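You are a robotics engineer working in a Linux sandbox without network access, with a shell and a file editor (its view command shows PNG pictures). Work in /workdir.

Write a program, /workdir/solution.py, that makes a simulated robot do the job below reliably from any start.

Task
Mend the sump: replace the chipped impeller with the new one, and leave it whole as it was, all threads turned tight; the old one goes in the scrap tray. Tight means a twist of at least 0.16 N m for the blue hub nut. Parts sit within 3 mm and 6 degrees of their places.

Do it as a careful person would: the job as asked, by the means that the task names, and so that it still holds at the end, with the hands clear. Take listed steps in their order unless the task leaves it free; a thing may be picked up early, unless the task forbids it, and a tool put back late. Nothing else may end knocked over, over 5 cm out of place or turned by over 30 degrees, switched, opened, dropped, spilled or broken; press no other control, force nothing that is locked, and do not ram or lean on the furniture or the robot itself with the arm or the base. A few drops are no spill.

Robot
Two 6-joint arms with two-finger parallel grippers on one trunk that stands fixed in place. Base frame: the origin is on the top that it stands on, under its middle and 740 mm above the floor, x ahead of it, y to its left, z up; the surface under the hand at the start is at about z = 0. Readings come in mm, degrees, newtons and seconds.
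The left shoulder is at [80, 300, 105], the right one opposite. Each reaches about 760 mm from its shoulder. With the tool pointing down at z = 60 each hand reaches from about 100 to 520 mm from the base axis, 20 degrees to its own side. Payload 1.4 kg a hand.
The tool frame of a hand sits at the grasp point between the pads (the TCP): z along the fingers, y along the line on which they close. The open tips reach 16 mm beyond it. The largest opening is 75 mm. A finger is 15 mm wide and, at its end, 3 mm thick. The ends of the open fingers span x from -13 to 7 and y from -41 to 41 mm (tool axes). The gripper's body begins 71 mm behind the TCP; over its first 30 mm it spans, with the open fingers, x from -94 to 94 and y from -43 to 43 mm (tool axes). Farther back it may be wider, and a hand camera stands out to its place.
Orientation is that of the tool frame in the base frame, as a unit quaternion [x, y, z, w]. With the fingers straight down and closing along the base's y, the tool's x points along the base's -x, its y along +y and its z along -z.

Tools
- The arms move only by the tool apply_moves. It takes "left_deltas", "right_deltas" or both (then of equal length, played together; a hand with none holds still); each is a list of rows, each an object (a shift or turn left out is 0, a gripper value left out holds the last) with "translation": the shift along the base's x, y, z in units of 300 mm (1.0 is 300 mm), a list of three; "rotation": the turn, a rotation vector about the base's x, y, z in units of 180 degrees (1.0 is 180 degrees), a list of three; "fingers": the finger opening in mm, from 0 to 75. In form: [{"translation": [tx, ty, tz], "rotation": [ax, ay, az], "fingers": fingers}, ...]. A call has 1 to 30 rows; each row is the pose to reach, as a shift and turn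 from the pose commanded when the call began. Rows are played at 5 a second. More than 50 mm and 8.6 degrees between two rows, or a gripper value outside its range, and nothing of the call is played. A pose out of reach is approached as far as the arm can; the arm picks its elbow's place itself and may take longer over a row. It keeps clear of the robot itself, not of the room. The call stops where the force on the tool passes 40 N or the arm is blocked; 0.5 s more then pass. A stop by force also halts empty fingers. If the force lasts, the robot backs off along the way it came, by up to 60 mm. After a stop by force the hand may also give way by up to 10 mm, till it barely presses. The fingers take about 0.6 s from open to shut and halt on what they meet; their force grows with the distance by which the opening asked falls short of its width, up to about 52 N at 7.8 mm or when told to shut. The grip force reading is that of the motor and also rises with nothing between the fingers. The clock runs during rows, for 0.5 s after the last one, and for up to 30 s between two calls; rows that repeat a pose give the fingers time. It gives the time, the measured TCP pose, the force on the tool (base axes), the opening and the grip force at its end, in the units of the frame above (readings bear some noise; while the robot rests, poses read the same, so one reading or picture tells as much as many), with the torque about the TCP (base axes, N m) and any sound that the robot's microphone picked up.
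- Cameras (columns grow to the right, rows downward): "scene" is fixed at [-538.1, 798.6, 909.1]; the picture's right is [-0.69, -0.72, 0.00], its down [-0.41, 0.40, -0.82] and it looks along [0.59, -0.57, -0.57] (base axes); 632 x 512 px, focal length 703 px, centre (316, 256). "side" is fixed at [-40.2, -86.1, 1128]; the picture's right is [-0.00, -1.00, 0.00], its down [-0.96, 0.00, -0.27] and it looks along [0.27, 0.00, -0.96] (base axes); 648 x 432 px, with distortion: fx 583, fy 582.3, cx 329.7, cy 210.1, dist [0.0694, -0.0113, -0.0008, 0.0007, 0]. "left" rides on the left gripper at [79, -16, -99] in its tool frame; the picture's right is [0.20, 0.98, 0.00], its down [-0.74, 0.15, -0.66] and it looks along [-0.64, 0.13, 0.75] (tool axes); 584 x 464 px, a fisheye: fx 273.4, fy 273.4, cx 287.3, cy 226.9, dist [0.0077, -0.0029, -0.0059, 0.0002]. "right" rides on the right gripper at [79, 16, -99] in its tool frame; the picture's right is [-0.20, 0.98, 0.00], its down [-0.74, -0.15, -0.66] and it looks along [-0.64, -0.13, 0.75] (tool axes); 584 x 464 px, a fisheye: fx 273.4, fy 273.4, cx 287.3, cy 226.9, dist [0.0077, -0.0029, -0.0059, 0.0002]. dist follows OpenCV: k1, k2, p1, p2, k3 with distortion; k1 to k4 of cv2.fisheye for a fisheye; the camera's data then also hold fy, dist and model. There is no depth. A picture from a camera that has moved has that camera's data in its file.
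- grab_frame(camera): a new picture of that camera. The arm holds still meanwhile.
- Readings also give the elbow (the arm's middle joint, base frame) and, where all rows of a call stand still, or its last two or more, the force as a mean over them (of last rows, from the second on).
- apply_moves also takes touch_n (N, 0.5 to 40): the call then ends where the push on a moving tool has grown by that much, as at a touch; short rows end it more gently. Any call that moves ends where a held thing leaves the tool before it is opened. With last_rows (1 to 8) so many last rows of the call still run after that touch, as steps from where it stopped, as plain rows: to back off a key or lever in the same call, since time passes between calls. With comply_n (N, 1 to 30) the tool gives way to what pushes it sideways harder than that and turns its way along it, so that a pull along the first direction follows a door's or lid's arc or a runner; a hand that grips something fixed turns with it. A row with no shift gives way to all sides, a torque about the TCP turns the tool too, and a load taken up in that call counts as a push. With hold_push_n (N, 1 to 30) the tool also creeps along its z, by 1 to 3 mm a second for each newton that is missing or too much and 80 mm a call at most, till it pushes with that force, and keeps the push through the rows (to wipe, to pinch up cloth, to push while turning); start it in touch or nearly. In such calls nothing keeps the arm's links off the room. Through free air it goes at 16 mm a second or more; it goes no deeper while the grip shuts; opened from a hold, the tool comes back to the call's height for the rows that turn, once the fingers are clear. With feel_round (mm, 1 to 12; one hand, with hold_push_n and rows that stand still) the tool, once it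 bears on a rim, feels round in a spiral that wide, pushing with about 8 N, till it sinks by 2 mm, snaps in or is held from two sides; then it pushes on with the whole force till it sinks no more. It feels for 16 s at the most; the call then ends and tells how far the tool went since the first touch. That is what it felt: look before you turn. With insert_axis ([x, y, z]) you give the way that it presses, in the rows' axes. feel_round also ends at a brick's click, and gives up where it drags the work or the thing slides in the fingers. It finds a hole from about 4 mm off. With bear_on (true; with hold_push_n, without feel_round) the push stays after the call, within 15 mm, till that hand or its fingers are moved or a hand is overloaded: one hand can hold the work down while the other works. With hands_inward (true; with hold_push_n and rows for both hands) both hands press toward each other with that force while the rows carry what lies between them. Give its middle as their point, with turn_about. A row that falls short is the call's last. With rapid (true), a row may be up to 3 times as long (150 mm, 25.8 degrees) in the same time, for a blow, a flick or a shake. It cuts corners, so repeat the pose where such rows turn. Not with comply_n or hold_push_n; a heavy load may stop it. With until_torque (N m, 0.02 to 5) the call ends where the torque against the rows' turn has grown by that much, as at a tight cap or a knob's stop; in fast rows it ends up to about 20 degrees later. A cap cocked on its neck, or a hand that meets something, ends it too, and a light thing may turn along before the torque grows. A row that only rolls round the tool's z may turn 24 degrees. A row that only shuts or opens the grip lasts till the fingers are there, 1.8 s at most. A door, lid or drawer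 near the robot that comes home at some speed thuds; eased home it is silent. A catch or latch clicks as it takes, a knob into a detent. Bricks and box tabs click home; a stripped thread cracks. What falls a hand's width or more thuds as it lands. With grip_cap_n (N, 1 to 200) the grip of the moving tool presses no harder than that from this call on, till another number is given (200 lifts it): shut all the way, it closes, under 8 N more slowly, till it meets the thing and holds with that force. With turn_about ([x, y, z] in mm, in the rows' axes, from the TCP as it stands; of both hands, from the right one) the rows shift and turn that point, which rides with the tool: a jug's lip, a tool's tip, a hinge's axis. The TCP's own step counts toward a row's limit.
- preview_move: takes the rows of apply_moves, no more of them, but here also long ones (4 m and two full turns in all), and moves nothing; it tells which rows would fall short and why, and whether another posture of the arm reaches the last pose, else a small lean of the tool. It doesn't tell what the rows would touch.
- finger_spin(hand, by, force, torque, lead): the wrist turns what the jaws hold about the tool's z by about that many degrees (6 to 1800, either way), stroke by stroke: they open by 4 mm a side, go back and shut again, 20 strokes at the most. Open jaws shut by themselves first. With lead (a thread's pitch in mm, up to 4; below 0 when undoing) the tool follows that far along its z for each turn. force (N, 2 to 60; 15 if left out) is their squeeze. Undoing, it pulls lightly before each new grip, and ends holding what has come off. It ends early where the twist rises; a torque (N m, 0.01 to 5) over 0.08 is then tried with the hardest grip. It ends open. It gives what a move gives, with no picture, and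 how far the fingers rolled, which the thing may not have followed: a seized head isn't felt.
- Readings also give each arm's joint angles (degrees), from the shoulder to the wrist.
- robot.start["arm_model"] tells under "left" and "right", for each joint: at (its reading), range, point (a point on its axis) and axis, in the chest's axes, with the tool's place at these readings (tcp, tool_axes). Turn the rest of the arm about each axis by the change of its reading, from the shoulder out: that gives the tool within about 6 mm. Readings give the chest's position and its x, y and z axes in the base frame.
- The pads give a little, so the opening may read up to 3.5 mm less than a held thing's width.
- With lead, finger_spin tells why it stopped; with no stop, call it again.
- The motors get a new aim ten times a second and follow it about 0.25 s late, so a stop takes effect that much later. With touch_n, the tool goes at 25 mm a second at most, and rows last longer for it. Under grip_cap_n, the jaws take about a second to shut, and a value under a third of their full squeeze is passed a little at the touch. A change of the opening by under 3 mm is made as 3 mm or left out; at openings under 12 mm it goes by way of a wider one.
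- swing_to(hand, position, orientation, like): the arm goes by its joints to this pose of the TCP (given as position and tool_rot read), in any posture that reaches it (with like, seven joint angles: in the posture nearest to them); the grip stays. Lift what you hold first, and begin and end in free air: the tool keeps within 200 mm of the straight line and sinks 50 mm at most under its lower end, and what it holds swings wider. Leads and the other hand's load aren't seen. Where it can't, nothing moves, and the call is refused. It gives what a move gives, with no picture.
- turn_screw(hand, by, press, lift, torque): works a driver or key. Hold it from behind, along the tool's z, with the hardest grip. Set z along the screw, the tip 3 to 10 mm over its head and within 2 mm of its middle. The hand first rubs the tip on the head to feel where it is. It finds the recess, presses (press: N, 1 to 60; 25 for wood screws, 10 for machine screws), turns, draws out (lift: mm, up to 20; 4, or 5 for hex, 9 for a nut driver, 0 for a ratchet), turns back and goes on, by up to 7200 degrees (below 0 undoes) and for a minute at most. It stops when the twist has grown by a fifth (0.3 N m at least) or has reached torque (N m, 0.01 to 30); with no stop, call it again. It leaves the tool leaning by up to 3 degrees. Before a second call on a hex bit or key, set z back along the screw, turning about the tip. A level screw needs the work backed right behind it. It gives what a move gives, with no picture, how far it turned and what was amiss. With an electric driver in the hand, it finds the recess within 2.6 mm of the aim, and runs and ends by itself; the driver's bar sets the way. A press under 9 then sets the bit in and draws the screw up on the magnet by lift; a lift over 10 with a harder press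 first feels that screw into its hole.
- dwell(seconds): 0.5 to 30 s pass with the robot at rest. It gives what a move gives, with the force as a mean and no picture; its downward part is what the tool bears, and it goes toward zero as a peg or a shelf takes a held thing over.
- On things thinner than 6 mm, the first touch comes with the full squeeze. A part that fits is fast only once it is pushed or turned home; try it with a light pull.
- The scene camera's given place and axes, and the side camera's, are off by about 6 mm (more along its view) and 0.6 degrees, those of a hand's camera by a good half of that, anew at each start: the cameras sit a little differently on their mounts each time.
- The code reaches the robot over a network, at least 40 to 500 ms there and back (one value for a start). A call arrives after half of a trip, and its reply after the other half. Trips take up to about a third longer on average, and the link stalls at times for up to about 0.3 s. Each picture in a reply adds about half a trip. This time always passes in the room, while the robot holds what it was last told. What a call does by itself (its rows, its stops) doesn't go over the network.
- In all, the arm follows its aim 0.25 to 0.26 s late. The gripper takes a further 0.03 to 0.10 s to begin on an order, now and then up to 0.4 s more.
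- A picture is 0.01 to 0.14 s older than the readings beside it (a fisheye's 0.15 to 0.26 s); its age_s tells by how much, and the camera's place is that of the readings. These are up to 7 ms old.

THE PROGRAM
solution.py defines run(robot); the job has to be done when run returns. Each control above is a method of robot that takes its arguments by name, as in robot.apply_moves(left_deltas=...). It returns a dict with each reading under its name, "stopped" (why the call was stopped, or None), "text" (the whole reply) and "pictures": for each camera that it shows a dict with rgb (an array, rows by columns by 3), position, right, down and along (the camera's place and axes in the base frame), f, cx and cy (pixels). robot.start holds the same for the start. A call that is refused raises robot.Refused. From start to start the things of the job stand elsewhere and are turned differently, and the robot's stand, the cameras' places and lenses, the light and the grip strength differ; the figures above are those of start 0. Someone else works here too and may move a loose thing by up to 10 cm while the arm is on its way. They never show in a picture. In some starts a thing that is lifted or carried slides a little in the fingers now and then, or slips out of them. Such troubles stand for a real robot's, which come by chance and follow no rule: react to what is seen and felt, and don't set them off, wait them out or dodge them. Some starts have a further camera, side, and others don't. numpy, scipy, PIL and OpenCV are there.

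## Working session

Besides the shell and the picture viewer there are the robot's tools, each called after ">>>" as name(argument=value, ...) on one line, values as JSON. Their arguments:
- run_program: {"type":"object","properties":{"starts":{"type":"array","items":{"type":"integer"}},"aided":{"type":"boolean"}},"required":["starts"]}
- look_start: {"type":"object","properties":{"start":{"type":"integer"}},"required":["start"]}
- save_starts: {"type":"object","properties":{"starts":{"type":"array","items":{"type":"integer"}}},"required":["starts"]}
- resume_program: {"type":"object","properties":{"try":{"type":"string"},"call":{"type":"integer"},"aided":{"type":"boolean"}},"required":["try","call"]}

Start 0 reads:
t: 0.0
left_position: [397.0, 296.5, 116.9]
left_tool_rot: [0.0, 1.0, -0.003, -0.006]
left_wrist_force: [-0.6, 0.3, -0.6]
left_torque: [0.0, -0.03, 0.01]
left_grip_width: 74.9
left_finger_force: 0.0
left_joint angles: [0.4, 25.1, 0.0, 75.8, 79.8, 89.7, 0.4]
left_elbow: [191.9, 298.9, 344.2]
right_position: [397.4, -296.9, 122.0]
right_tool_rot: [0.0, 1.0, 0.002, -0.011]
right_wrist_force: [-0.6, 0.2, -0.2]
right_torque: [0.0, -0.03, -0.03]
right_grip_width: 74.9
right_finger_force: 0.1
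right_joint angles: [0.4, 25.9, 0.0, 73.7, 81.7, 89.8, 0.4]
right_elbow: [194.9, -298.8, 343.1]
chest position: [-0.1, 0.3, 104.8]
chest axes: [[1.0, 0.0, 0.0], [0.0, 1.0, 0.0], [0.0, 0.0, 1.0]]
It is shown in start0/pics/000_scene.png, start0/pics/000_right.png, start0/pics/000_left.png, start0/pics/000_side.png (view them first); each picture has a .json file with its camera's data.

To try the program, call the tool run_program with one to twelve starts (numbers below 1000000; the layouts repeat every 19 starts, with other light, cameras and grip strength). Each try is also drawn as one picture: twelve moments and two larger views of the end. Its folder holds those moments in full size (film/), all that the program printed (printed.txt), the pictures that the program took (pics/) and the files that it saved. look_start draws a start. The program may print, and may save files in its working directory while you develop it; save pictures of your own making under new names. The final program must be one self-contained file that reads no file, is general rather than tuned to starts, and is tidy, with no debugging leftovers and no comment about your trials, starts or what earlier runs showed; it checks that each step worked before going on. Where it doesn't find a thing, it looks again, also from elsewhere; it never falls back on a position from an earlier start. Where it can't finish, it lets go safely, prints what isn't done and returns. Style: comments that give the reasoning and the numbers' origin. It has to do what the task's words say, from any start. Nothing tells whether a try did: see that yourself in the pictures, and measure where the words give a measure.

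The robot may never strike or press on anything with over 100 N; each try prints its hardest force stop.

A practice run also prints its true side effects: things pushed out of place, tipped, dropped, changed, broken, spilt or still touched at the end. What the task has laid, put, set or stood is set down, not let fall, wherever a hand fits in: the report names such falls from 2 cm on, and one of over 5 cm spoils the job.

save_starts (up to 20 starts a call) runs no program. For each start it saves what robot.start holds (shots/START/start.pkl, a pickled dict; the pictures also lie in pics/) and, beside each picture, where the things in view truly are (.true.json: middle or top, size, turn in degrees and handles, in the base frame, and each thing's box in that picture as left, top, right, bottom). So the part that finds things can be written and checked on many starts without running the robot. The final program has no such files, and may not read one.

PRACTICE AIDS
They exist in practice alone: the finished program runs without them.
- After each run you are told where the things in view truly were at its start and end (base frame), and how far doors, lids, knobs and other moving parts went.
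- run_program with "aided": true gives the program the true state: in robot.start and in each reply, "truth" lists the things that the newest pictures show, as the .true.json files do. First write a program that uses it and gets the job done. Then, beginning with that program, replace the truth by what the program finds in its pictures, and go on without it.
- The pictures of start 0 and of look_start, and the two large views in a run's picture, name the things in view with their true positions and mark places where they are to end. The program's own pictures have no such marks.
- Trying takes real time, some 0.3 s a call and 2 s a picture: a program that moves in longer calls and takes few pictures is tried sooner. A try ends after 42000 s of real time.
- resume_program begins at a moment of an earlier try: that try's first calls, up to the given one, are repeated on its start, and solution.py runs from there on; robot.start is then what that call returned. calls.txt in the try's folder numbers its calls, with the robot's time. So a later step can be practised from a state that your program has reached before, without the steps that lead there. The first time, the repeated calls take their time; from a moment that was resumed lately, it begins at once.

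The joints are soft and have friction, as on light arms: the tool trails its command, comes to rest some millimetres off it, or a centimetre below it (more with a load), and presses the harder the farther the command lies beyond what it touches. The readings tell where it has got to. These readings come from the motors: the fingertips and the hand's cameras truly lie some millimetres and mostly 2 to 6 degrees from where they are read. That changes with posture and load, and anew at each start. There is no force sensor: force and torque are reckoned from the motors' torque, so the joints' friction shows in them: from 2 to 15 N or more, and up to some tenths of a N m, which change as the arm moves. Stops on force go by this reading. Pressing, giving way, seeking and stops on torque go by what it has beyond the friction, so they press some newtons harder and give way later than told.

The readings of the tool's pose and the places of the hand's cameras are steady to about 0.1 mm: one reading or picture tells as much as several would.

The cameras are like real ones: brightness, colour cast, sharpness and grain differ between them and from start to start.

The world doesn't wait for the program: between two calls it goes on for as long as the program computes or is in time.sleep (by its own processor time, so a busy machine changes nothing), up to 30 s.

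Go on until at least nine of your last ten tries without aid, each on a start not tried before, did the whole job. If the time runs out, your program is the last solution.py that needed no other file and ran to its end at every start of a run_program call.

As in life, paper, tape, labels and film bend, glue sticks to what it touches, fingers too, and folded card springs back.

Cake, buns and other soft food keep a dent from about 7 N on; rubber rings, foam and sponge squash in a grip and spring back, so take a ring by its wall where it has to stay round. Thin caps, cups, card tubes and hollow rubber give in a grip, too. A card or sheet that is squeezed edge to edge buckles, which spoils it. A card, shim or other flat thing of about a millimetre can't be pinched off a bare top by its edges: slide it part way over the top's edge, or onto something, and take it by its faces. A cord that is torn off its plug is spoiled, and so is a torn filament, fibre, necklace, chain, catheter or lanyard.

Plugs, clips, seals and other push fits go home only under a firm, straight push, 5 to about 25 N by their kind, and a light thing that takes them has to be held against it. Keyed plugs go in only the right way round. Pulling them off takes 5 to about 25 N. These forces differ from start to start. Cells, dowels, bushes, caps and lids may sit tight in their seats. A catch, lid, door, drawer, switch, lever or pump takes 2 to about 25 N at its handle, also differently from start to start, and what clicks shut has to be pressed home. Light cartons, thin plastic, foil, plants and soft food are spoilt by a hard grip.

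```bash
cd /workdir; ls -laR . | head -50; cat start0/pics/*.json; nproc; free -g; python3 -V; python3 -c "import cv2, scipy, numpy; print(cv2.__version__, scipy.__version__, numpy.__version__)"; pip list 2>/dev/null
```

```text
.:
total 16
drwxr-xr-x  4 agent agent 4096 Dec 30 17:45 .
drwxr-xr-x 22 root  root  4096 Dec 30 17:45 ..
drwxr-xr-x  2 agent agent 4096 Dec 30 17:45 pics
drwxr-xr-x  3 agent agent 4096 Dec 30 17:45 start0

./pics:
total 8
drwxr-xr-x 2 agent agent 4096 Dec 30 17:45 .
drwxr-xr-x 4 agent agent 4096 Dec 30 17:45 ..

./start0:
total 12
drwxr-xr-x 3 agent agent 4096 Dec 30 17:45 .
drwxr-xr-x 4 agent agent 4096 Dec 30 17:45 ..
drwxr-xr-x 2 agent agent 4096 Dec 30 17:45 pics

./start0/pics:
total 1704
drwxr-xr-x 2 agent agent   4096 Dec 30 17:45 .
drwxr-xr-x 3 agent agent   4096 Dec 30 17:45 ..
-rw-r--r-- 1 agent agent    271 Jan  1  1970 000_left.json
-rw-r--r-- 1 agent agent 395771 Jan  1  1970 000_left.png
-rw-r--r-- 1 agent agent    274 Jan  1  1970 000_right.json
-rw-r--r-- 1 agent agent 357603 Jan  1  1970 000_right.png
-rw-r--r-- 1 agent agent    196 Jan  1  1970 000_scene.json
-rw-r--r-- 1 agent agent 516901 Jan  1  1970 000_scene.png
-rw-r--r-- 1 agent agent    268 Jan  1  1970 000_side.json
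-rw-r--r-- 1 agent agent 441123 Jan  1  1970 000_side.png
{"position": [319.6, 280.9, 216.9], "right": [-0.203, 0.9791, -0.0028], "down": [0.7468, 0.1567, 0.6464], "along": [0.6333, 0.1291, -0.763], "f": 273.4, "cx": 287.3, "cy": 226.9, "fy": 273.4, "dist": [0.0077, -0.0029, -0.0059, 0.0002], "model": "fisheye", "age_s": 0.168}{"position": [321.0, -280.1, 222.5], "right": [0.2033, 0.9792, -0.0014], "down": [0.7527, -0.1554, 0.6398], "along": [0.6263, -0.131, -0.7685], "f": 273.4, "cx": 287.3, "cy": 226.9, "fy": 273.4, "dist": [0.0077, -0.0029, -0.0059, 0.0002], "model": "fisheye", "age_s": 0.182}{"position": [-538.1, 798.6, 909.1], "right": [-0.6941, -0.7199, 0.0], "down": [-0.4097, 0.395, -0.8223], "along": [0.5919, -0.5707, -0.5691], "f": 703.4, "cx": 316.0, "cy": 256.0, "age_s": 0.022}{"position": [-40.2, -86.1, 1128.0], "right": [-0.0001, -1.0, 0.0], "down": [-0.9616, 0.0001, -0.2744], "along": [0.2744, 0.0, -0.9616], "f": 583.0, "cx": 329.7, "cy": 210.1, "fy": 582.3, "dist": [0.0694, -0.0113, -0.0008, 0.0007, 0], "model": "radial", "age_s": 0.03}2
               total        used        free      shared  buff/cache   available
Mem:               3           0           3           0           0           3
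Swap:              0           0           0
Python 3.13.15
4.12.0 1.16.1 2.3.5
```

View /workdir/start0/pics/000_scene.png

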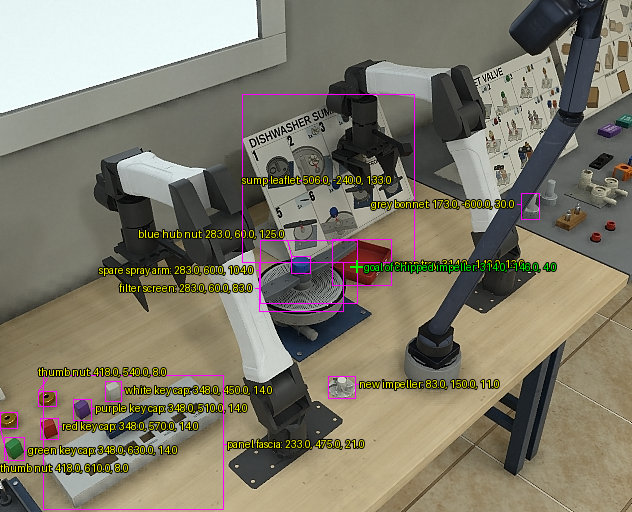

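View /workdir/start0/pics/000_right.png

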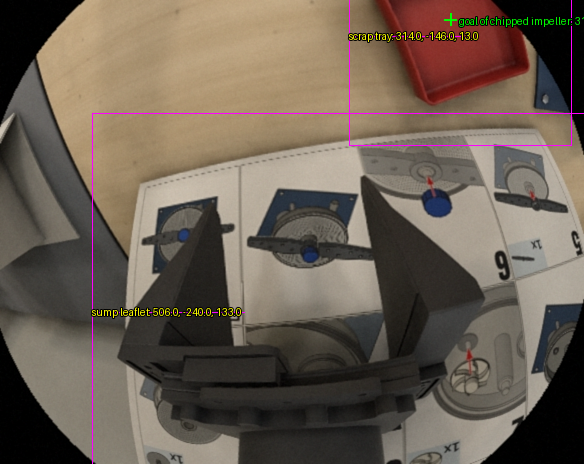

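View /workdir/start0/pics/000_left.png

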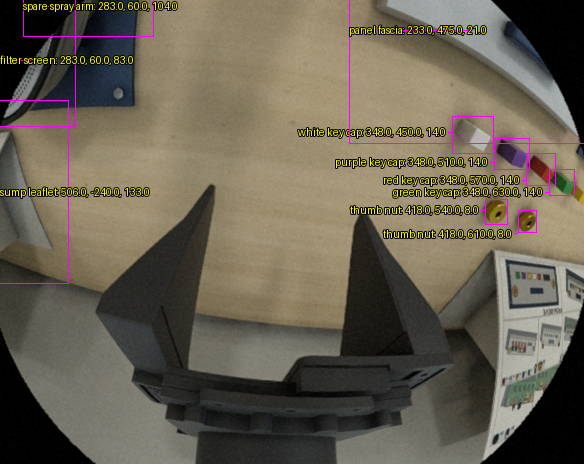

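View /workdir/start0/pics/000_side.png

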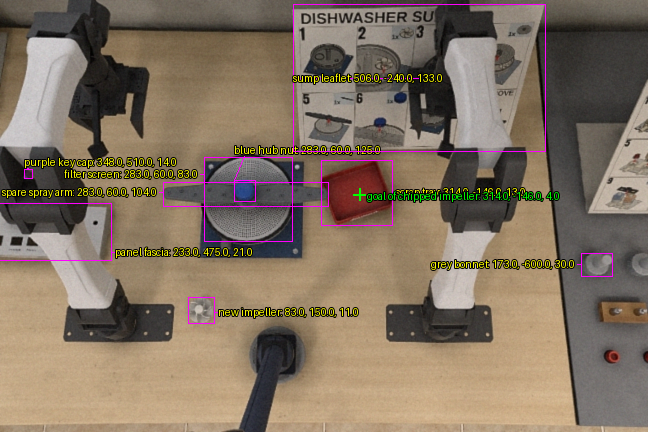

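>>> save_starts(starts=[0,1,2,3,4,5,6,7,8,9,10,11,12,13,14,15,16,17,18])

```text
shots/0: start.pkl, pics/000_scene.true.json, pics/000_right.true.json, pics/000_left.true.json, pics/000_side.true.json
shots/1: start.pkl, pics/000_scene.true.json, pics/000_right.true.json, pics/000_left.true.json, pics/000_side.true.json
shots/2: start.pkl, pics/000_scene.true.json, pics/000_right.true.json, pics/000_left.true.json, pics/000_side.true.json
shots/3: start.pkl, pics/000_scene.true.json, pics/000_right.true.json, pics/000_left.true.json, pics/000_side.true.json
shots/4: start.pkl, pics/000_scene.true.json, pics/000_right.true.json, pics/000_left.true.json, pics/000_side.true.json
shots/5: start.pkl, pics/000_scene.true.json, pics/000_right.true.json, pics/000_left.true.json, pics/000_side.true.json
shots/6: start.pkl, pics/000_scene.true.json, pics/000_right.true.json, pics/000_left.true.json, pics/000_side.true.json
shots/7: start.pkl, pics/000_scene.true.json, pics/000_right.true.json, pics/000_left.true.json, pics/000_side.true.json
shots/8: start.pkl, pics/000_scene.true.json, pics/000_right.true.json, pics/000_left.true.json, pics/000_side.true.json
shots/9: start.pkl, pics/000_scene.true.json, pics/000_right.true.json, pics/000_left.true.json, pics/000_side.true.json
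shots/10: start.pkl, pics/000_scene.true.json, pics/000_right.true.json, pics/000_left.true.json, pics/000_side.true.json
shots/11: start.pkl, pics/000_scene.true.json, pics/000_right.true.json, pics/000_left.true.json, pics/000_side.true.json
shots/12: start.pkl, pics/000_scene.true.json, pics/000_right.true.json, pics/000_left.true.json, pics/000_side.true.json
shots/13: start.pkl, pics/000_scene.true.json, pics/000_right.true.json, pics/000_left.true.json, pics/000_side.true.json
shots/14: start.pkl, pics/000_scene.true.json, pics/000_right.true.json, pics/000_left.true.json, pics/000_side.true.json
shots/15: start.pkl, pics/000_scene.true.json, pics/000_right.true.json, pics/000_left.true.json, pics/000_side.true.json
shots/16: start.pkl, pics/000_scene.true.json, pics/000_right.true.json, pics/000_left.true.json, pics/000_side.true.json
shots/17: start.pkl, pics/000_scene.true.json, pics/000_right.true.json, pics/000_left.true.json, pics/000_side.true.json
shots/18: start.pkl, pics/000_scene.true.json, pics/000_right.true.json, pics/000_left.true.json, pics/000_side.true.json
```

```bash
cd /workdir; ls -R shots | head -40; cat shots/0/pics/*.true.json
```

```text
shots:
0
1
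10
11
12
13
14
15
16
17
18
2
3
4
5
6
7
8
9

shots/0:
pics
start.pkl

shots/0/pics:
000_left.json
000_left.png
000_left.true.json
000_right.json
000_right.png
000_right.true.json
000_scene.json
000_scene.png
000_scene.true.json
000_side.json
000_side.png
000_side.true.json

shots/1:
{"time_s": 0.0, "things": [{"name": "new impeller", "centre": [83.0, 150.0, 11.0], "size": [48.0, 46.0, 22.0], "yaw": 133.0, "tilt": 0, "foot_top_z": [0.0, 22.0]}, {"name": "filter screen", "centre": [283.0, 60.0, 83.0], "size": [164.0, 164.0, 22.0], "yaw": -90.0, "tilt": 0, "foot_top_z": [72.0, 94.0], "box": [-9, -5, 75, 126]}, {"name": "spare spray arm", "centre": [283.0, 60.0, 104.0], "size": [300.0, 42.0, 20.0], "yaw": -90.0, "tilt": 0, "foot_top_z": [94.0, 114.0], "box": [23, -61, 153, 36]}, {"name": "blue hub nut", "centre": [283.0, 60.0, 125.0], "size": [34.0, 34.0, 20.0], "yaw": -90.0, "tilt": 0, "foot_top_z": [115.0, 135.0]}, {"name": "scrap tray", "top": [314.0, -146.0, 4.0], "size": [110.0, 90.0], "yaw": 109.0}, {"name": "sump leaflet", "centre": [506.0, -240.0, 133.0], "size": [420.0, 193.0, 265.0], "yaw": -89.0, "tilt": 0, "foot_top_z": [0.0, 265.0], "box": [-19, 100, 68, 283]}, {"name": "white key cap", "centre": [348.0, 450.0, 14.0], "size": [20.0, 16.0, 28.0], "yaw": -95.0, "tilt": 0, "foot_top_z": [0.0, 28.0], "box": [452, 116, 493, 153]}, {"name": "scrap tray", "centre": [314.0, -146.0, 13.0], "size": [120.0, 100.0, 25.0], "yaw": -71.0, "tilt": 0, "foot_top_z": [0.0, 25.0]}, {"name": "purple key cap", "centre": [348.0, 510.0, 14.0], "size": [20.0, 16.0, 28.0], "yaw": -85.0, "tilt": 0, "foot_top_z": [0.0, 28.0], "box": [494, 138, 529, 169]}, {"name": "panel fascia", "centre": [233.0, 475.0, 21.0], "size": [270.0, 100.0, 41.0], "yaw": -92.0, "tilt": 0, "foot_top_z": [0.0, 41.0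], "box": [349, -77, 587, 143]}, {"name": "thumb nut", "centre": [418.0, 540.0, 8.0], "size": [27.0, 27.0, 15.0], "yaw": -90.0, "tilt": 0, "foot_top_z": [0.0, 15.0], "box": [485, 199, 507, 224]}, {"name": "red key cap", "centre": [348.0, 570.0, 14.0], "size": [20.0, 16.0, 28.0], "yaw": -100.0, "tilt": 0, "foot_top_z": [0.0, 28.0], "box": [526, 153, 555, 185]}, {"name": "thumb nut", "centre": [418.0, 610.0, 8.0], "size": [27.0, 27.0, 15.0], "yaw": -90.0, "tilt": 0, "foot_top_z": [0.0, 15.0], "box": [518, 210, 536, 232]}, {"name": "green key cap", "centre": [348.0, 630.0, 14.0], "size": [20.0, 16.0, 28.0], "yaw": -80.0, "tilt": 0, "foot_top_z": [0.0, 28.0], "box": [549, 169, 574, 195]}, {"name": "grey bonnet", "centre": [173.0, -600.0, 30.0], "size": [42.0, 42.0, 60.0], "yaw": -90.0, "tilt": 0, "foot_top_z": [0.0, 60.0]}]}{"time_s": 0.0, "things": [{"name": "new impeller", "centre": [83.0, 150.0, 11.0], "size": [48.0, 46.0, 22.0], "yaw": 133.0, "tilt": 0, "foot_top_z": [0.0, 22.0]}, {"name": "filter screen", "centre": [283.0, 60.0, 83.0], "size": [164.0, 164.0, 22.0], "yaw": -90.0, "tilt": 0, "foot_top_z": [72.0, 94.0]}, {"name": "spare spray arm", "centre": [283.0, 60.0, 104.0], "size": [300.0, 42.0, 20.0], "yaw": -90.0, "tilt": 0, "foot_top_z": [94.0, 114.0]}, {"name": "blue hub nut", "centre": [283.0, 60.0, 125.0], "size": [34.0, 34.0, 20.0], "yaw": -90.0, "tilt": 0, "foot_top_z": [115.0, 135.0]}, {"name": "scrap tray", "top": [314.0, -146.0, 4.0], "size": [110.0, 90.0], "yaw": 109.0}, {"name": "sump leaflet", "centre": [506.0, -240.0, 133.0], "size": [420.0, 193.0, 265.0], "yaw": -89.0, "tilt": 0, "foot_top_z": [0.0, 265.0], "box": [92, 113, 589, 515]}, {"name": "white key cap", "centre": [348.0, 450.0, 14.0], "size": [20.0, 16.0, 28.0], "yaw": -95.0, "tilt": 0, "foot_top_z":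 [0.0, 28.0]}, {"name": "scrap tray", "centre": [314.0, -146.0, 13.0], "size": [120.0, 100.0, 25.0], "yaw": -71.0, "tilt": 0, "foot_top_z": [0.0, 25.0], "box": [349, -77, 571, 145]}, {"name": "purple key cap", "centre": [348.0, 510.0, 14.0], "size": [20.0, 16.0, 28.0], "yaw": -85.0, "tilt": 0, "foot_top_z": [0.0, 28.0]}, {"name": "panel fascia", "centre": [233.0, 475.0, 21.0], "size": [270.0, 100.0, 41.0], "yaw": -92.0, "tilt": 0, "foot_top_z": [0.0, 41.0]}, {"name": "thumb nut", "centre": [418.0, 540.0, 8.0], "size": [27.0, 27.0, 15.0], "yaw": -90.0, "tilt": 0, "foot_top_z": [0.0, 15.0]}, {"name": "red key cap", "centre": [348.0, 570.0, 14.0], "size": [20.0, 16.0, 28.0], "yaw": -100.0, "tilt": 0, "foot_top_z": [0.0, 28.0]}, {"name": "thumb nut", "centre": [418.0, 610.0, 8.0], "size": [27.0, 27.0, 15.0], "yaw": -90.0, "tilt": 0, "foot_top_z": [0.0, 15.0]}, {"name": "green key cap", "centre": [348.0, 630.0, 14.0], "size": [20.0, 16.0, 28.0], "yaw": -80.0, "tilt": 0, "foot_top_z": [0.0, 28.0]}, {"name": "grey bonnet", "centre": [173.0, -600.0, 30.0], "size": [42.0, 42.0, 60.0], "yaw": -90.0, "tilt": 0, "foot_top_z": [0.0, 60.0]}]}{"time_s": 0.0, "things": [{"name": "new impeller", "centre": [83.0, 150.0, 11.0], "size": [48.0, 46.0, 22.0], "yaw": 133.0, "tilt": 0, "foot_top_z": [0.0, 22.0], "box": [328, 376, 355, 398]}, {"name": "filter screen", "centre": [283.0, 60.0, 83.0], "size": [164.0, 164.0, 22.0], "yaw": -90.0, "tilt": 0, "foot_top_z": [72.0, 94.0], "box": [259, 262, 343, 311]}, {"name": "spare spray arm", "centre": [283.0, 60.0, 104.0], "size": [300.0, 42.0, 20.0], "yaw": -90.0, "tilt": 0, "foot_top_z": [94.0, 114.0], "box": [260, 240, 357, 303]}, {"name": "blue hub nut", "centre": [283.0, 60.0, 125.0], "size": [34.0, 34.0, 20.0], "yaw": -90.0, "tilt": 0, "foot_top_z":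 [115.0, 135.0], "box": [291, 256, 310, 273]}, {"name": "scrap tray", "top": [314.0, -146.0, 4.0], "size": [110.0, 90.0], "yaw": 109.0}, {"name": "sump leaflet", "centre": [506.0, -240.0, 133.0], "size": [420.0, 193.0, 265.0], "yaw": -89.0, "tilt": 0, "foot_top_z": [0.0, 265.0], "box": [242, 94, 414, 262]}, {"name": "white key cap", "centre": [348.0, 450.0, 14.0], "size": [20.0, 16.0, 28.0], "yaw": -95.0, "tilt": 0, "foot_top_z": [0.0, 28.0], "box": [105, 381, 121, 401]}, {"name": "scrap tray", "centre": [314.0, -146.0, 13.0], "size": [120.0, 100.0, 25.0], "yaw": -71.0, "tilt": 0, "foot_top_z": [0.0, 25.0], "box": [332, 239, 391, 285]}, {"name": "purple key cap", "centre": [348.0, 510.0, 14.0], "size": [20.0, 16.0, 28.0], "yaw": -85.0, "tilt": 0, "foot_top_z": [0.0, 28.0], "box": [73, 399, 91, 420]}, {"name": "panel fascia", "centre": [233.0, 475.0, 21.0], "size": [270.0, 100.0, 41.0], "yaw": -92.0, "tilt": 0, "foot_top_z": [0.0, 41.0], "box": [43, 375, 223, 509]}, {"name": "thumb nut", "centre": [418.0, 540.0, 8.0], "size": [27.0, 27.0, 15.0], "yaw": -90.0, "tilt": 0, "foot_top_z": [0.0, 15.0], "box": [38, 391, 56, 406]}, {"name": "red key cap", "centre": [348.0, 570.0, 14.0], "size": [20.0, 16.0, 28.0], "yaw": -100.0, "tilt": 0, "foot_top_z": [0.0, 28.0], "box": [40, 418, 58, 439]}, {"name": "thumb nut", "centre": [418.0, 610.0, 8.0], "size": [27.0, 27.0, 15.0], "yaw": -90.0, "tilt": 0, "foot_top_z": [0.0, 15.0], "box": [0, 412, 17, 428]}, {"name": "green key cap", "centre": [348.0, 630.0, 14.0], "size": [20.0, 16.0, 28.0], "yaw": -80.0, "tilt": 0, "foot_top_z": [0.0, 28.0], "box": [4, 437, 24, 460]}, {"name": "grey bonnet", "centre": [173.0, -600.0, 30.0], "size": [42.0, 42.0, 60.0], "yaw": -90.0, "tilt": 0, "foot_top_z": [0.0, 60.0], "box": [521, 193, 539, 219]}]}{"time_s":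 0.0, "things": [{"name": "new impeller", "centre": [83.0, 150.0, 11.0], "size": [48.0, 46.0, 22.0], "yaw": 133.0, "tilt": 0, "foot_top_z": [0.0, 22.0], "box": [188, 297, 214, 323]}, {"name": "filter screen", "centre": [283.0, 60.0, 83.0], "size": [164.0, 164.0, 22.0], "yaw": -90.0, "tilt": 0, "foot_top_z": [72.0, 94.0], "box": [204, 157, 292, 241]}, {"name": "spare spray arm", "centre": [283.0, 60.0, 104.0], "size": [300.0, 42.0, 20.0], "yaw": -90.0, "tilt": 0, "foot_top_z": [94.0, 114.0], "box": [163, 182, 328, 206]}, {"name": "blue hub nut", "centre": [283.0, 60.0, 125.0], "size": [34.0, 34.0, 20.0], "yaw": -90.0, "tilt": 0, "foot_top_z": [115.0, 135.0], "box": [234, 180, 255, 201]}, {"name": "scrap tray", "top": [314.0, -146.0, 4.0], "size": [110.0, 90.0], "yaw": 109.0}, {"name": "sump leaflet", "centre": [506.0, -240.0, 133.0], "size": [420.0, 193.0, 265.0], "yaw": -89.0, "tilt": 0, "foot_top_z": [0.0, 265.0], "box": [293, 4, 545, 151]}, {"name": "white key cap", "centre": [348.0, 450.0, 14.0], "size": [20.0, 16.0, 28.0], "yaw": -95.0, "tilt": 0, "foot_top_z": [0.0, 28.0]}, {"name": "scrap tray", "centre": [314.0, -146.0, 13.0], "size": [120.0, 100.0, 25.0], "yaw": -71.0, "tilt": 0, "foot_top_z": [0.0, 25.0], "box": [321, 160, 392, 225]}, {"name": "purple key cap", "centre": [348.0, 510.0, 14.0], "size": [20.0, 16.0, 28.0], "yaw": -85.0, "tilt": 0, "foot_top_z": [0.0, 28.0], "box": [24, 169, 32, 178]}, {"name": "panel fascia", "centre": [233.0, 475.0, 21.0], "size": [270.0, 100.0, 41.0], "yaw": -92.0, "tilt": 0, "foot_top_z": [0.0, 41.0], "box": [-5, 203, 111, 260]}, {"name": "thumb nut", "centre": [418.0, 540.0, 8.0], "size": [27.0, 27.0, 15.0], "yaw": -90.0, "tilt": 0, "foot_top_z": [0.0, 15.0]}, {"name": "red key cap", "centre": [348.0, 570.0, 14.0], "size": [20.0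, 16.0, 28.0], "yaw": -100.0, "tilt": 0, "foot_top_z": [0.0, 28.0]}, {"name": "thumb nut", "centre": [418.0, 610.0, 8.0], "size": [27.0, 27.0, 15.0], "yaw": -90.0, "tilt": 0, "foot_top_z": [0.0, 15.0]}, {"name": "green key cap", "centre": [348.0, 630.0, 14.0], "size": [20.0, 16.0, 28.0], "yaw": -80.0, "tilt": 0, "foot_top_z": [0.0, 28.0]}, {"name": "grey bonnet", "centre": [173.0, -600.0, 30.0], "size": [42.0, 42.0, 60.0], "yaw": -90.0, "tilt": 0, "foot_top_z": [0.0, 60.0], "box": [581, 253, 612, 276]}]}
```

```bash
cd /workdir; cat > /tmp/a.py <<'E'
import json,glob,pickle,os
for s in range(19):
    t=json.load(open(f'shots/{s}/pics/000_scene.true.json'))['things']
    print('---',s, os.path.exists(f'shots/{s}/pics/000_side.png'))
    for th in t:
        if any(k in th['name'] for k in ['impeller','screen','spray','hub','scrap','sump']) and 'centre' in th:
            print('  ',th['name'],th['centre'],th['size'],th['yaw'],th['tilt'])
    print('   others:',[(th['name'],th['centre'][:2]) for th in t if not any(k in th['name'] for k in ['impeller','screen','spray','hub','scrap','sump'])][:4])
d=pickle.load(open('shots/0/start.pkl','rb'))
for k,v in d.items():
    if k!='pictures': print(k,':',v)
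print({k:{a:b for a,b in v.items() if a!='rgb'} for k,v in d['pictures'].items()})
E
python3 /tmp/a.py
```

```text
--- 0 True
   new impeller [83.0, 150.0, 11.0] [48.0, 46.0, 22.0] 133.0 0
   filter screen [283.0, 60.0, 83.0] [164.0, 164.0, 22.0] -90.0 0
   spare spray arm [283.0, 60.0, 104.0] [300.0, 42.0, 20.0] -90.0 0
   blue hub nut [283.0, 60.0, 125.0] [34.0, 34.0, 20.0] -90.0 0
   sump leaflet [506.0, -240.0, 133.0] [420.0, 193.0, 265.0] -89.0 0
   scrap tray [314.0, -146.0, 13.0] [120.0, 100.0, 25.0] -71.0 0
   others: [('white key cap', [348.0, 450.0]), ('purple key cap', [348.0, 510.0]), ('panel fascia', [233.0, 475.0]), ('thumb nut', [418.0, 540.0])]
--- 1 True
   new impeller [311.0, 137.0, 11.0] [48.0, 46.0, 22.0] -41.0 0
   filter screen [233.0, -40.0, 83.0] [164.0, 164.0, 22.0] -90.0 0
   spare spray arm [233.0, -40.0, 104.0] [300.0, 42.0, 20.0] -90.0 0
   blue hub nut [233.0, -40.0, 125.0] [34.0, 34.0, 20.0] -90.0 0
   scrap tray [238.0, -238.0, 13.0] [120.0, 100.0, 25.0] -77.0 0
   sump leaflet [478.0, -366.0, 133.0] [420.0, 193.0, 265.0] -86.0 0
   others: [('white key cap', [298.0, 350.0]), ('thumb nut', [368.0, 440.0]), ('purple key cap', [298.0, 410.0]), ('red key cap', [298.0, 470.0])]
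--- 2 True
   new impeller [248.0, 273.0, 11.0] [48.0, 46.0, 22.0] 157.0 0
   filter screen [283.0, 60.0, 83.0] [164.0, 164.0, 22.0] -90.0 0
   spare spray arm [283.0, 60.0, 104.0] [300.0, 42.0, 20.0] -90.0 0
   blue hub nut [283.0, 60.0, 125.0] [34.0, 34.0, 20.0] -90.0 0
   sump leaflet [552.0, -264.0, 133.0] [420.0, 193.0, 265.0] -86.0 0
   scrap tray [245.0, -247.0, 13.0] [120.0, 100.0, 25.0] -117.0 0
   others: [('white key cap', [348.0, 450.0]), ('purple key cap', [348.0, 510.0]), ('panel fascia', [233.0, 475.0]), ('thumb nut', [418.0, 540.0])]
--- 3 True
   new impeller [446.0, 260.0, 11.0] [48.0, 46.0, 22.0] -143.0 0
   filter screen [333.0, 60.0, 83.0] [164.0, 164.0, 22.0] -90.0 0
   spare spray arm [333.0, 60.0, 104.0] [300.0, 42.0, 20.0] -90.0 0
   blue hub nut [333.0, 60.0, 125.0] [34.0, 34.0, 20.0] -90.0 0
   scrap tray [271.0, -165.0, 13.0] [120.0, 100.0, 25.0] -68.0 0
   sump leaflet [596.0, -158.0, 133.0] [420.0, 193.0, 265.0] -96.0 0
   others: [('white key cap', [398.0, 450.0]), ('panel fascia', [283.0, 475.0]), ('purple key cap', [398.0, 510.0]), ('thumb nut', [468.0, 540.0])]
--- 4 True
   new impeller [109.0, -22.0, 11.0] [48.0, 46.0, 22.0] -22.0 0
   filter screen [333.0, -90.0, 83.0] [164.0, 164.0, 22.0] -90.0 0
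   spare spray arm [333.0, -90.0, 104.0] [300.0, 42.0, 20.0] -90.0 0
   blue hub nut [333.0, -90.0, 125.0] [34.0, 34.0, 20.0] -90.0 0
   scrap tray [331.0, -361.0, 13.0] [120.0, 100.0, 25.0] -121.0 0
   sump leaflet [569.0, -304.0, 133.0] [420.0, 193.0, 265.0] -83.0 0
   others: [('white key cap', [398.0, 300.0]), ('purple key cap', [398.0, 360.0]), ('panel fascia', [283.0, 325.0]), ('thumb nut', [468.0, 390.0])]
--- 5 True
   new impeller [64.0, 130.0, 11.0] [48.0, 46.0, 22.0] 98.0 0
   filter screen [233.0, 10.0, 83.0] [164.0, 164.0, 22.0] -90.0 0
   spare spray arm [233.0, 10.0, 104.0] [300.0, 42.0, 20.0] -90.0 0
   blue hub nut [233.0, 10.0, 125.0] [34.0, 34.0, 20.0] -90.0 0
   scrap tray [238.0, -254.0, 13.0] [120.0, 100.0, 25.0] -70.0 0
   sump leaflet [471.0, -210.0, 133.0] [420.0, 193.0, 265.0] -88.0 0
   others: [('white key cap', [298.0, 400.0]), ('purple key cap', [298.0, 460.0]), ('thumb nut', [368.0, 490.0]), ('panel fascia', [183.0, 425.0])]
--- 6 True
   new impeller [176.0, 212.0, 11.0] [48.0, 46.0, 22.0] 53.0 0
   filter screen [283.0, 60.0, 83.0] [164.0, 164.0, 22.0] -90.0 0
   spare spray arm [283.0, 60.0, 104.0] [300.0, 42.0, 20.0] -90.0 0
   blue hub nut [283.0, 60.0, 125.0] [34.0, 34.0, 20.0] -90.0 0
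   sump leaflet [549.0, -280.0, 133.0] [420.0, 193.0, 265.0] -88.0 0
   scrap tray [233.0, -224.0, 13.0] [120.0, 100.0, 25.0] -119.0 0
   others: [('white key cap', [348.0, 450.0]), ('purple key cap', [348.0, 510.0]), ('panel fascia', [233.0, 475.0]), ('thumb nut', [418.0, 540.0])]
--- 7 True
   new impeller [224.0, 183.0, 11.0] [48.0, 46.0, 22.0] -132.0 0
   filter screen [233.0, 10.0, 83.0] [164.0, 164.0, 22.0] -90.0 0
   spare spray arm [233.0, 10.0, 104.0] [300.0, 42.0, 20.0] -90.0 0
   blue hub nut [233.0, 10.0, 125.0] [34.0, 34.0, 20.0] -90.0 0
   sump leaflet [478.0, -322.0, 133.0] [420.0, 193.0, 265.0] -95.0 0
   scrap tray [234.0, -231.0, 13.0] [120.0, 100.0, 25.0] -95.0 0
   others: [('white key cap', [298.0, 400.0]), ('purple key cap', [298.0, 460.0]), ('thumb nut', [368.0, 490.0]), ('panel fascia', [183.0, 425.0])]
--- 8 True
   new impeller [100.0, 114.0, 11.0] [48.0, 46.0, 22.0] -22.0 0
   filter screen [333.0, 10.0, 83.0] [164.0, 164.0, 22.0] -90.0 0
   spare spray arm [333.0, 10.0, 104.0] [300.0, 42.0, 20.0] -90.0 0
   blue hub nut [333.0, 10.0, 125.0] [34.0, 34.0, 20.0] -90.0 0
   scrap tray [297.0, -162.0, 13.0] [120.0, 100.0, 25.0] -93.0 0
   sump leaflet [603.0, -225.0, 133.0] [420.0, 193.0, 265.0] -94.0 0
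   others: [('white key cap', [398.0, 400.0]), ('purple key cap', [398.0, 460.0]), ('panel fascia', [283.0, 425.0]), ('thumb nut', [468.0, 490.0])]
--- 9 True
   new impeller [143.0, 201.0, 11.0] [48.0, 46.0, 22.0] 73.0 0
   filter screen [333.0, 10.0, 83.0] [164.0, 164.0, 22.0] -90.0 0
   spare spray arm [333.0, 10.0, 104.0] [300.0, 42.0, 20.0] -90.0 0
   blue hub nut [333.0, 10.0, 125.0] [34.0, 34.0, 20.0] -90.0 0
   scrap tray [387.0, -288.0, 13.0] [120.0, 100.0, 25.0] -90.0 0
   sump leaflet [579.0, -276.0, 133.0] [420.0, 193.0, 265.0] -93.0 0
   others: [('white key cap', [398.0, 400.0]), ('purple key cap', [398.0, 460.0]), ('panel fascia', [283.0, 425.0]), ('thumb nut', [468.0, 490.0])]
--- 10 True
   new impeller [159.0, 127.0, 11.0] [48.0, 46.0, 22.0] 118.0 0
   filter screen [233.0, -90.0, 83.0] [164.0, 164.0, 22.0] -90.0 0
   spare spray arm [233.0, -90.0, 104.0] [300.0, 42.0, 20.0] -90.0 0
   blue hub nut [233.0, -90.0, 125.0] [34.0, 34.0, 20.0] -90.0 0
   scrap tray [238.0, -326.0, 13.0] [120.0, 100.0, 25.0] -123.0 0
   sump leaflet [467.0, -324.0, 133.0] [420.0, 193.0, 265.0] -85.0 0
   others: [('white key cap', [298.0, 300.0]), ('thumb nut', [368.0, 390.0]), ('purple key cap', [298.0, 360.0]), ('red key cap', [298.0, 420.0])]
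--- 11 True
   new impeller [273.0, 170.0, 11.0] [48.0, 46.0, 22.0] 82.0 0
   filter screen [233.0, 10.0, 83.0] [164.0, 164.0, 22.0] -90.0 0
   spare spray arm [233.0, 10.0, 104.0] [300.0, 42.0, 20.0] -90.0 0
   blue hub nut [233.0, 10.0, 125.0] [34.0, 34.0, 20.0] -90.0 0
   sump leaflet [512.0, -341.0, 133.0] [420.0, 193.0, 265.0] -89.0 0
   scrap tray [281.0, -179.0, 13.0] [120.0, 100.0, 25.0] -84.0 0
   others: [('white key cap', [298.0, 400.0]), ('purple key cap', [298.0, 460.0]), ('thumb nut', [368.0, 490.0]), ('panel fascia', [183.0, 425.0])]
--- 12 True
   new impeller [28.0, 124.0, 11.0] [48.0, 46.0, 22.0] -43.0 0
   filter screen [233.0, 60.0, 83.0] [164.0, 164.0, 22.0] -90.0 0
   spare spray arm [233.0, 60.0, 104.0] [300.0, 42.0, 20.0] -90.0 0
   blue hub nut [233.0, 60.0, 125.0] [34.0, 34.0, 20.0] -90.0 0
   sump leaflet [516.0, -243.0, 133.0] [420.0, 193.0, 265.0] -90.0 0
   scrap tray [292.0, -211.0, 13.0] [120.0, 100.0, 25.0] -109.0 0
   others: [('white key cap', [298.0, 450.0]), ('purple key cap', [298.0, 510.0]), ('thumb nut', [368.0, 540.0]), ('panel fascia', [183.0, 475.0])]
--- 13 True
   new impeller [21.0, 173.0, 11.0] [48.0, 46.0, 22.0] 14.0 0
   filter screen [333.0, 110.0, 83.0] [164.0, 164.0, 22.0] -90.0 0
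   spare spray arm [333.0, 110.0, 104.0] [300.0, 42.0, 20.0] -90.0 0
   blue hub nut [333.0, 110.0, 125.0] [34.0, 34.0, 20.0] -90.0 0
   scrap tray [360.0, -156.0, 13.0] [120.0, 100.0, 25.0] -119.0 0
   sump leaflet [563.0, -146.0, 133.0] [420.0, 193.0, 265.0] -94.0 0
   others: [('white key cap', [398.0, 500.0]), ('panel fascia', [283.0, 525.0]), ('purple key cap', [398.0, 560.0]), ('thumb nut', [468.0, 590.0])]
--- 14 True
   new impeller [170.0, 231.0, 11.0] [48.0, 46.0, 22.0] -55.0 0
   filter screen [283.0, 60.0, 83.0] [164.0, 164.0, 22.0] -90.0 0
   spare spray arm [283.0, 60.0, 104.0] [300.0, 42.0, 20.0] -90.0 0
   blue hub nut [283.0, 60.0, 125.0] [34.0, 34.0, 20.0] -90.0 0
   sump leaflet [526.0, -180.0, 133.0] [420.0, 193.0, 265.0] -83.0 0
   scrap tray [243.0, -229.0, 13.0] [120.0, 100.0, 25.0] -69.0 0
   others: [('white key cap', [348.0, 450.0]), ('purple key cap', [348.0, 510.0]), ('panel fascia', [233.0, 475.0]), ('thumb nut', [418.0, 540.0])]
--- 15 True
   new impeller [219.0, 171.0, 11.0] [48.0, 46.0, 22.0] 75.0 0
   filter screen [283.0, 10.0, 83.0] [164.0, 164.0, 22.0] -90.0 0
   spare spray arm [283.0, 10.0, 104.0] [300.0, 42.0, 20.0] -90.0 0
   blue hub nut [283.0, 10.0, 125.0] [34.0, 34.0, 20.0] -90.0 0
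   sump leaflet [541.0, -321.0, 133.0] [420.0, 193.0, 265.0] -86.0 0
   scrap tray [258.0, -183.0, 13.0] [120.0, 100.0, 25.0] -76.0 0
   others: [('white key cap', [348.0, 400.0]), ('purple key cap', [348.0, 460.0]), ('thumb nut', [418.0, 490.0]), ('panel fascia', [233.0, 425.0])]
--- 16 True
   new impeller [96.0, 71.0, 11.0] [48.0, 46.0, 22.0] 0.0 0
   filter screen [333.0, 110.0, 83.0] [164.0, 164.0, 22.0] -90.0 0
   spare spray arm [333.0, 110.0, 104.0] [300.0, 42.0, 20.0] -90.0 0
   blue hub nut [333.0, 110.0, 125.0] [34.0, 34.0, 20.0] -90.0 0
   scrap tray [361.0, -158.0, 13.0] [120.0, 100.0, 25.0] -62.0 0
   sump leaflet [609.0, -98.0, 133.0] [420.0, 193.0, 265.0] -87.0 0
   others: [('white key cap', [398.0, 500.0]), ('panel fascia', [283.0, 525.0]), ('purple key cap', [398.0, 560.0]), ('thumb nut', [468.0, 590.0])]
--- 17 True
   new impeller [97.0, 154.0, 11.0] [48.0, 46.0, 22.0] 62.0 0
   filter screen [233.0, 10.0, 83.0] [164.0, 164.0, 22.0] -90.0 0
   spare spray arm [233.0, 10.0, 104.0] [300.0, 42.0, 20.0] -90.0 0
   blue hub nut [233.0, 10.0, 125.0] [34.0, 34.0, 20.0] -90.0 0
   sump leaflet [490.0, -344.0, 133.0] [420.0, 193.0, 265.0] -91.0 0
   scrap tray [285.0, -296.0, 13.0] [120.0, 100.0, 25.0] -123.0 0
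   others: [('white key cap', [298.0, 400.0]), ('purple key cap', [298.0, 460.0]), ('thumb nut', [368.0, 490.0]), ('panel fascia', [183.0, 425.0])]
--- 18 True
   new impeller [287.0, 244.0, 11.0] [48.0, 46.0, 22.0] -105.0 0
   filter screen [283.0, 110.0, 83.0] [164.0, 164.0, 22.0] -90.0 0
   spare spray arm [283.0, 110.0, 104.0] [300.0, 42.0, 20.0] -90.0 0
   blue hub nut [283.0, 110.0, 125.0] [34.0, 34.0, 20.0] -90.0 0
   scrap tray [300.0, -169.0, 13.0] [120.0, 100.0, 25.0] -97.0 0
   sump leaflet [549.0, -135.0, 133.0] [420.0, 193.0, 265.0] -88.0 0
   others: [('white key cap', [348.0, 500.0]), ('purple key cap', [348.0, 560.0]), ('panel fascia', [233.0, 525.0]), ('thumb nut', [418.0, 590.0])]
stopped : None
text : t: 0.0
left_position: [397.0, 296.5, 116.9]
left_tool_rot: [0.0, 1.0, -0.003, -0.006]
left_wrist_force: [-0.6, 0.3, -0.6]
left_torque: [0.0, -0.03, 0.01]
left_grip_width: 74.9
left_finger_force: 0.0
left_joint angles: [0.4, 25.1, 0.0, 75.8, 79.8, 89.7, 0.4]
left_elbow: [191.9, 298.9, 344.2]
right_position: [397.4, -296.9, 122.0]
right_tool_rot: [0.0, 1.0, 0.002, -0.011]
right_wrist_force: [-0.6, 0.2, -0.2]
right_torque: [0.0, -0.03, -0.03]
right_grip_width: 74.9
right_finger_force: 0.1
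right_joint angles: [0.4, 25.9, 0.0, 73.7, 81.7, 89.8, 0.4]
right_elbow: [194.9, -298.8, 343.1]
chest position: [-0.1, 0.3, 104.8]
chest axes: [[1.0, 0.0, 0.0], [0.0, 1.0, 0.0], [0.0, 0.0, 1.0]]
t : 0.0
left_position : [397.0, 296.5, 116.9]
left_tool_rot : [0.0, 1.0, -0.003, -0.006]
left_wrist_force : [-0.6, 0.3, -0.6]
left_torque : [0.0, -0.03, 0.01]
left_grip_width : 74.9
left_finger_force : 0.0
left_joint angles : [0.4, 25.1, 0.0, 75.8, 79.8, 89.7, 0.4]
left_elbow : [191.9, 298.9, 344.2]
right_position : [397.4, -296.9, 122.0]
right_tool_rot : [0.0, 1.0, 0.002, -0.011]
right_wrist_force : [-0.6, 0.2, -0.2]
right_torque : [0.0, -0.03, -0.03]
right_grip_width : 74.9
right_finger_force : 0.1
right_joint angles : [0.4, 25.9, 0.0, 73.7, 81.7, 89.8, 0.4]
right_elbow : [194.9, -298.8, 343.1]
chest position : [-0.1, 0.3, 104.8]
chest axes : [[1.0, 0.0, 0.0], [0.0, 1.0, 0.0], [0.0, 0.0, 1.0]]
arm_model : {'left': {'at': [0.41, 25.12, 0.0, 75.82, 79.77, 89.73, 0.4], 'range': [[-148.0, 173.0], [-88.0, 118.0], [0.0, 0.0], [2.0, 175.0], [-88.0, 88.0], [2.0, 178.0], [-118.0, 118.0]], 'point': [[60.0, 300.0, -40.9], [80.0, 299.8, 0.0], [80.0, 299.8, 0.0], [192.1, 299.0, 239.1], [444.0, 297.2, 251.5], [482.6, 296.9, 177.0], [442.6, 297.1, 142.2]], 'axis': [[0.0, 0.0, -1.0], [0.0072, 1.0, 0.0], [0.0, 0.0, 0.0], [0.0072, 1.0, 0.0], [0.0072, 1.0, 0.0], [0.9999, -0.0072, -0.0124], [0.0125, 0.0046, 0.9999]], 'slides': [False, False, False, False, False, False, False], 'tcp': [397.0, 296.5, 11.8], 'tool_axes': [[-0.9999, 0.0002, 0.0125], [0.0002, 1.0, -0.0046], [-0.0125, -0.0046, -0.9999]]}, 'right': {'at': [0.35, 25.85, 0.0, 73.7, 81.7, 89.77, 0.39], 'range': [[-148.0, 173.0], [-88.0, 118.0], [0.0, 0.0], [2.0, 175.0], [-88.0, 88.0], [2.0, 178.0], [-118.0, 118.0]], 'point': [[60.0, -300.0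, -40.9], [80.0, -299.9, 0.0], [80.0, -299.9, 0.0], [195.1, -299.1, 237.6], [446.7, -297.6, 256.1], [484.5, -297.4, 181.3], [444.3, -297.5, 146.9]], 'axis': [[0.0, 0.0, 1.0], [-0.0062, 1.0, 0.0], [0.0, 0.0, 0.0], [-0.0062, 1.0, 0.0], [-0.0062, 1.0, 0.0], [-0.9997, -0.0062, 0.0219], [-0.0219, 0.0039, -0.9998]], 'slides': [False, False, False, False, False, False, False], 'tcp': [397.4, -296.9, 16.9], 'tool_axes': [[-0.9998, 0.0007, 0.0219], [0.0007, 1.0, 0.0039], [-0.0219, 0.0039, -0.9998]]}}
{'scene': {'position': array([-538.1,  798.6,  909.1]), 'right': array([-0.6941, -0.7199,  0.    ]), 'down': array([-0.4097,  0.395 , -0.8223]), 'along': array([ 0.5919, -0.5707, -0.5691]), 'f': 703.4, 'cx': 316.0, 'cy': 256.0, 'age_s': 0.022}, 'right': {'position': array([ 321. , -280.1,  222.5]), 'right': array([ 0.2033,  0.9792, -0.0014]), 'down': array([ 0.7527, -0.1554,  0.6398]), 'along': array([ 0.6263, -0.131 , -0.7685]), 'f': 273.4, 'cx': 287.3, 'cy': 226.9, 'fy': 273.4, 'dist': array([ 0.0077, -0.0029, -0.0059,  0.0002]), 'model': 'fisheye', 'age_s': 0.182}, 'left': {'position': array([319.6, 280.9, 216.9]), 'right': array([-0.203 ,  0.9791, -0.0028]), 'down': array([0.7468, 0.1567, 0.6464]), 'along': array([ 0.6333,  0.1291, -0.763 ]), 'f': 273.4, 'cx': 287.3, 'cy': 226.9, 'fy': 273.4, 'dist': array([ 0.0077, -0.0029, -0.0059,  0.0002]), 'model': 'fisheye', 'age_s': 0.168}, 'side': {'position': array([ -40.2,  -86.1, 1128. ]), 'right': array([-1.e-04, -1.e+00,  0.e+00]), 'down': array([-9.616e-01,  1.000e-04, -2.744e-01]), 'along': array([ 0.2744,  0.    , -0.9616]), 'f': 583.0, 'cx': 329.7, 'cy': 210.1, 'fy': 582.3, 'dist': array([ 0.0694, -0.0113, -0.0008,  0.0007,  0.    ]), 'model': 'radial', 'age_s': 0.03}}
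```

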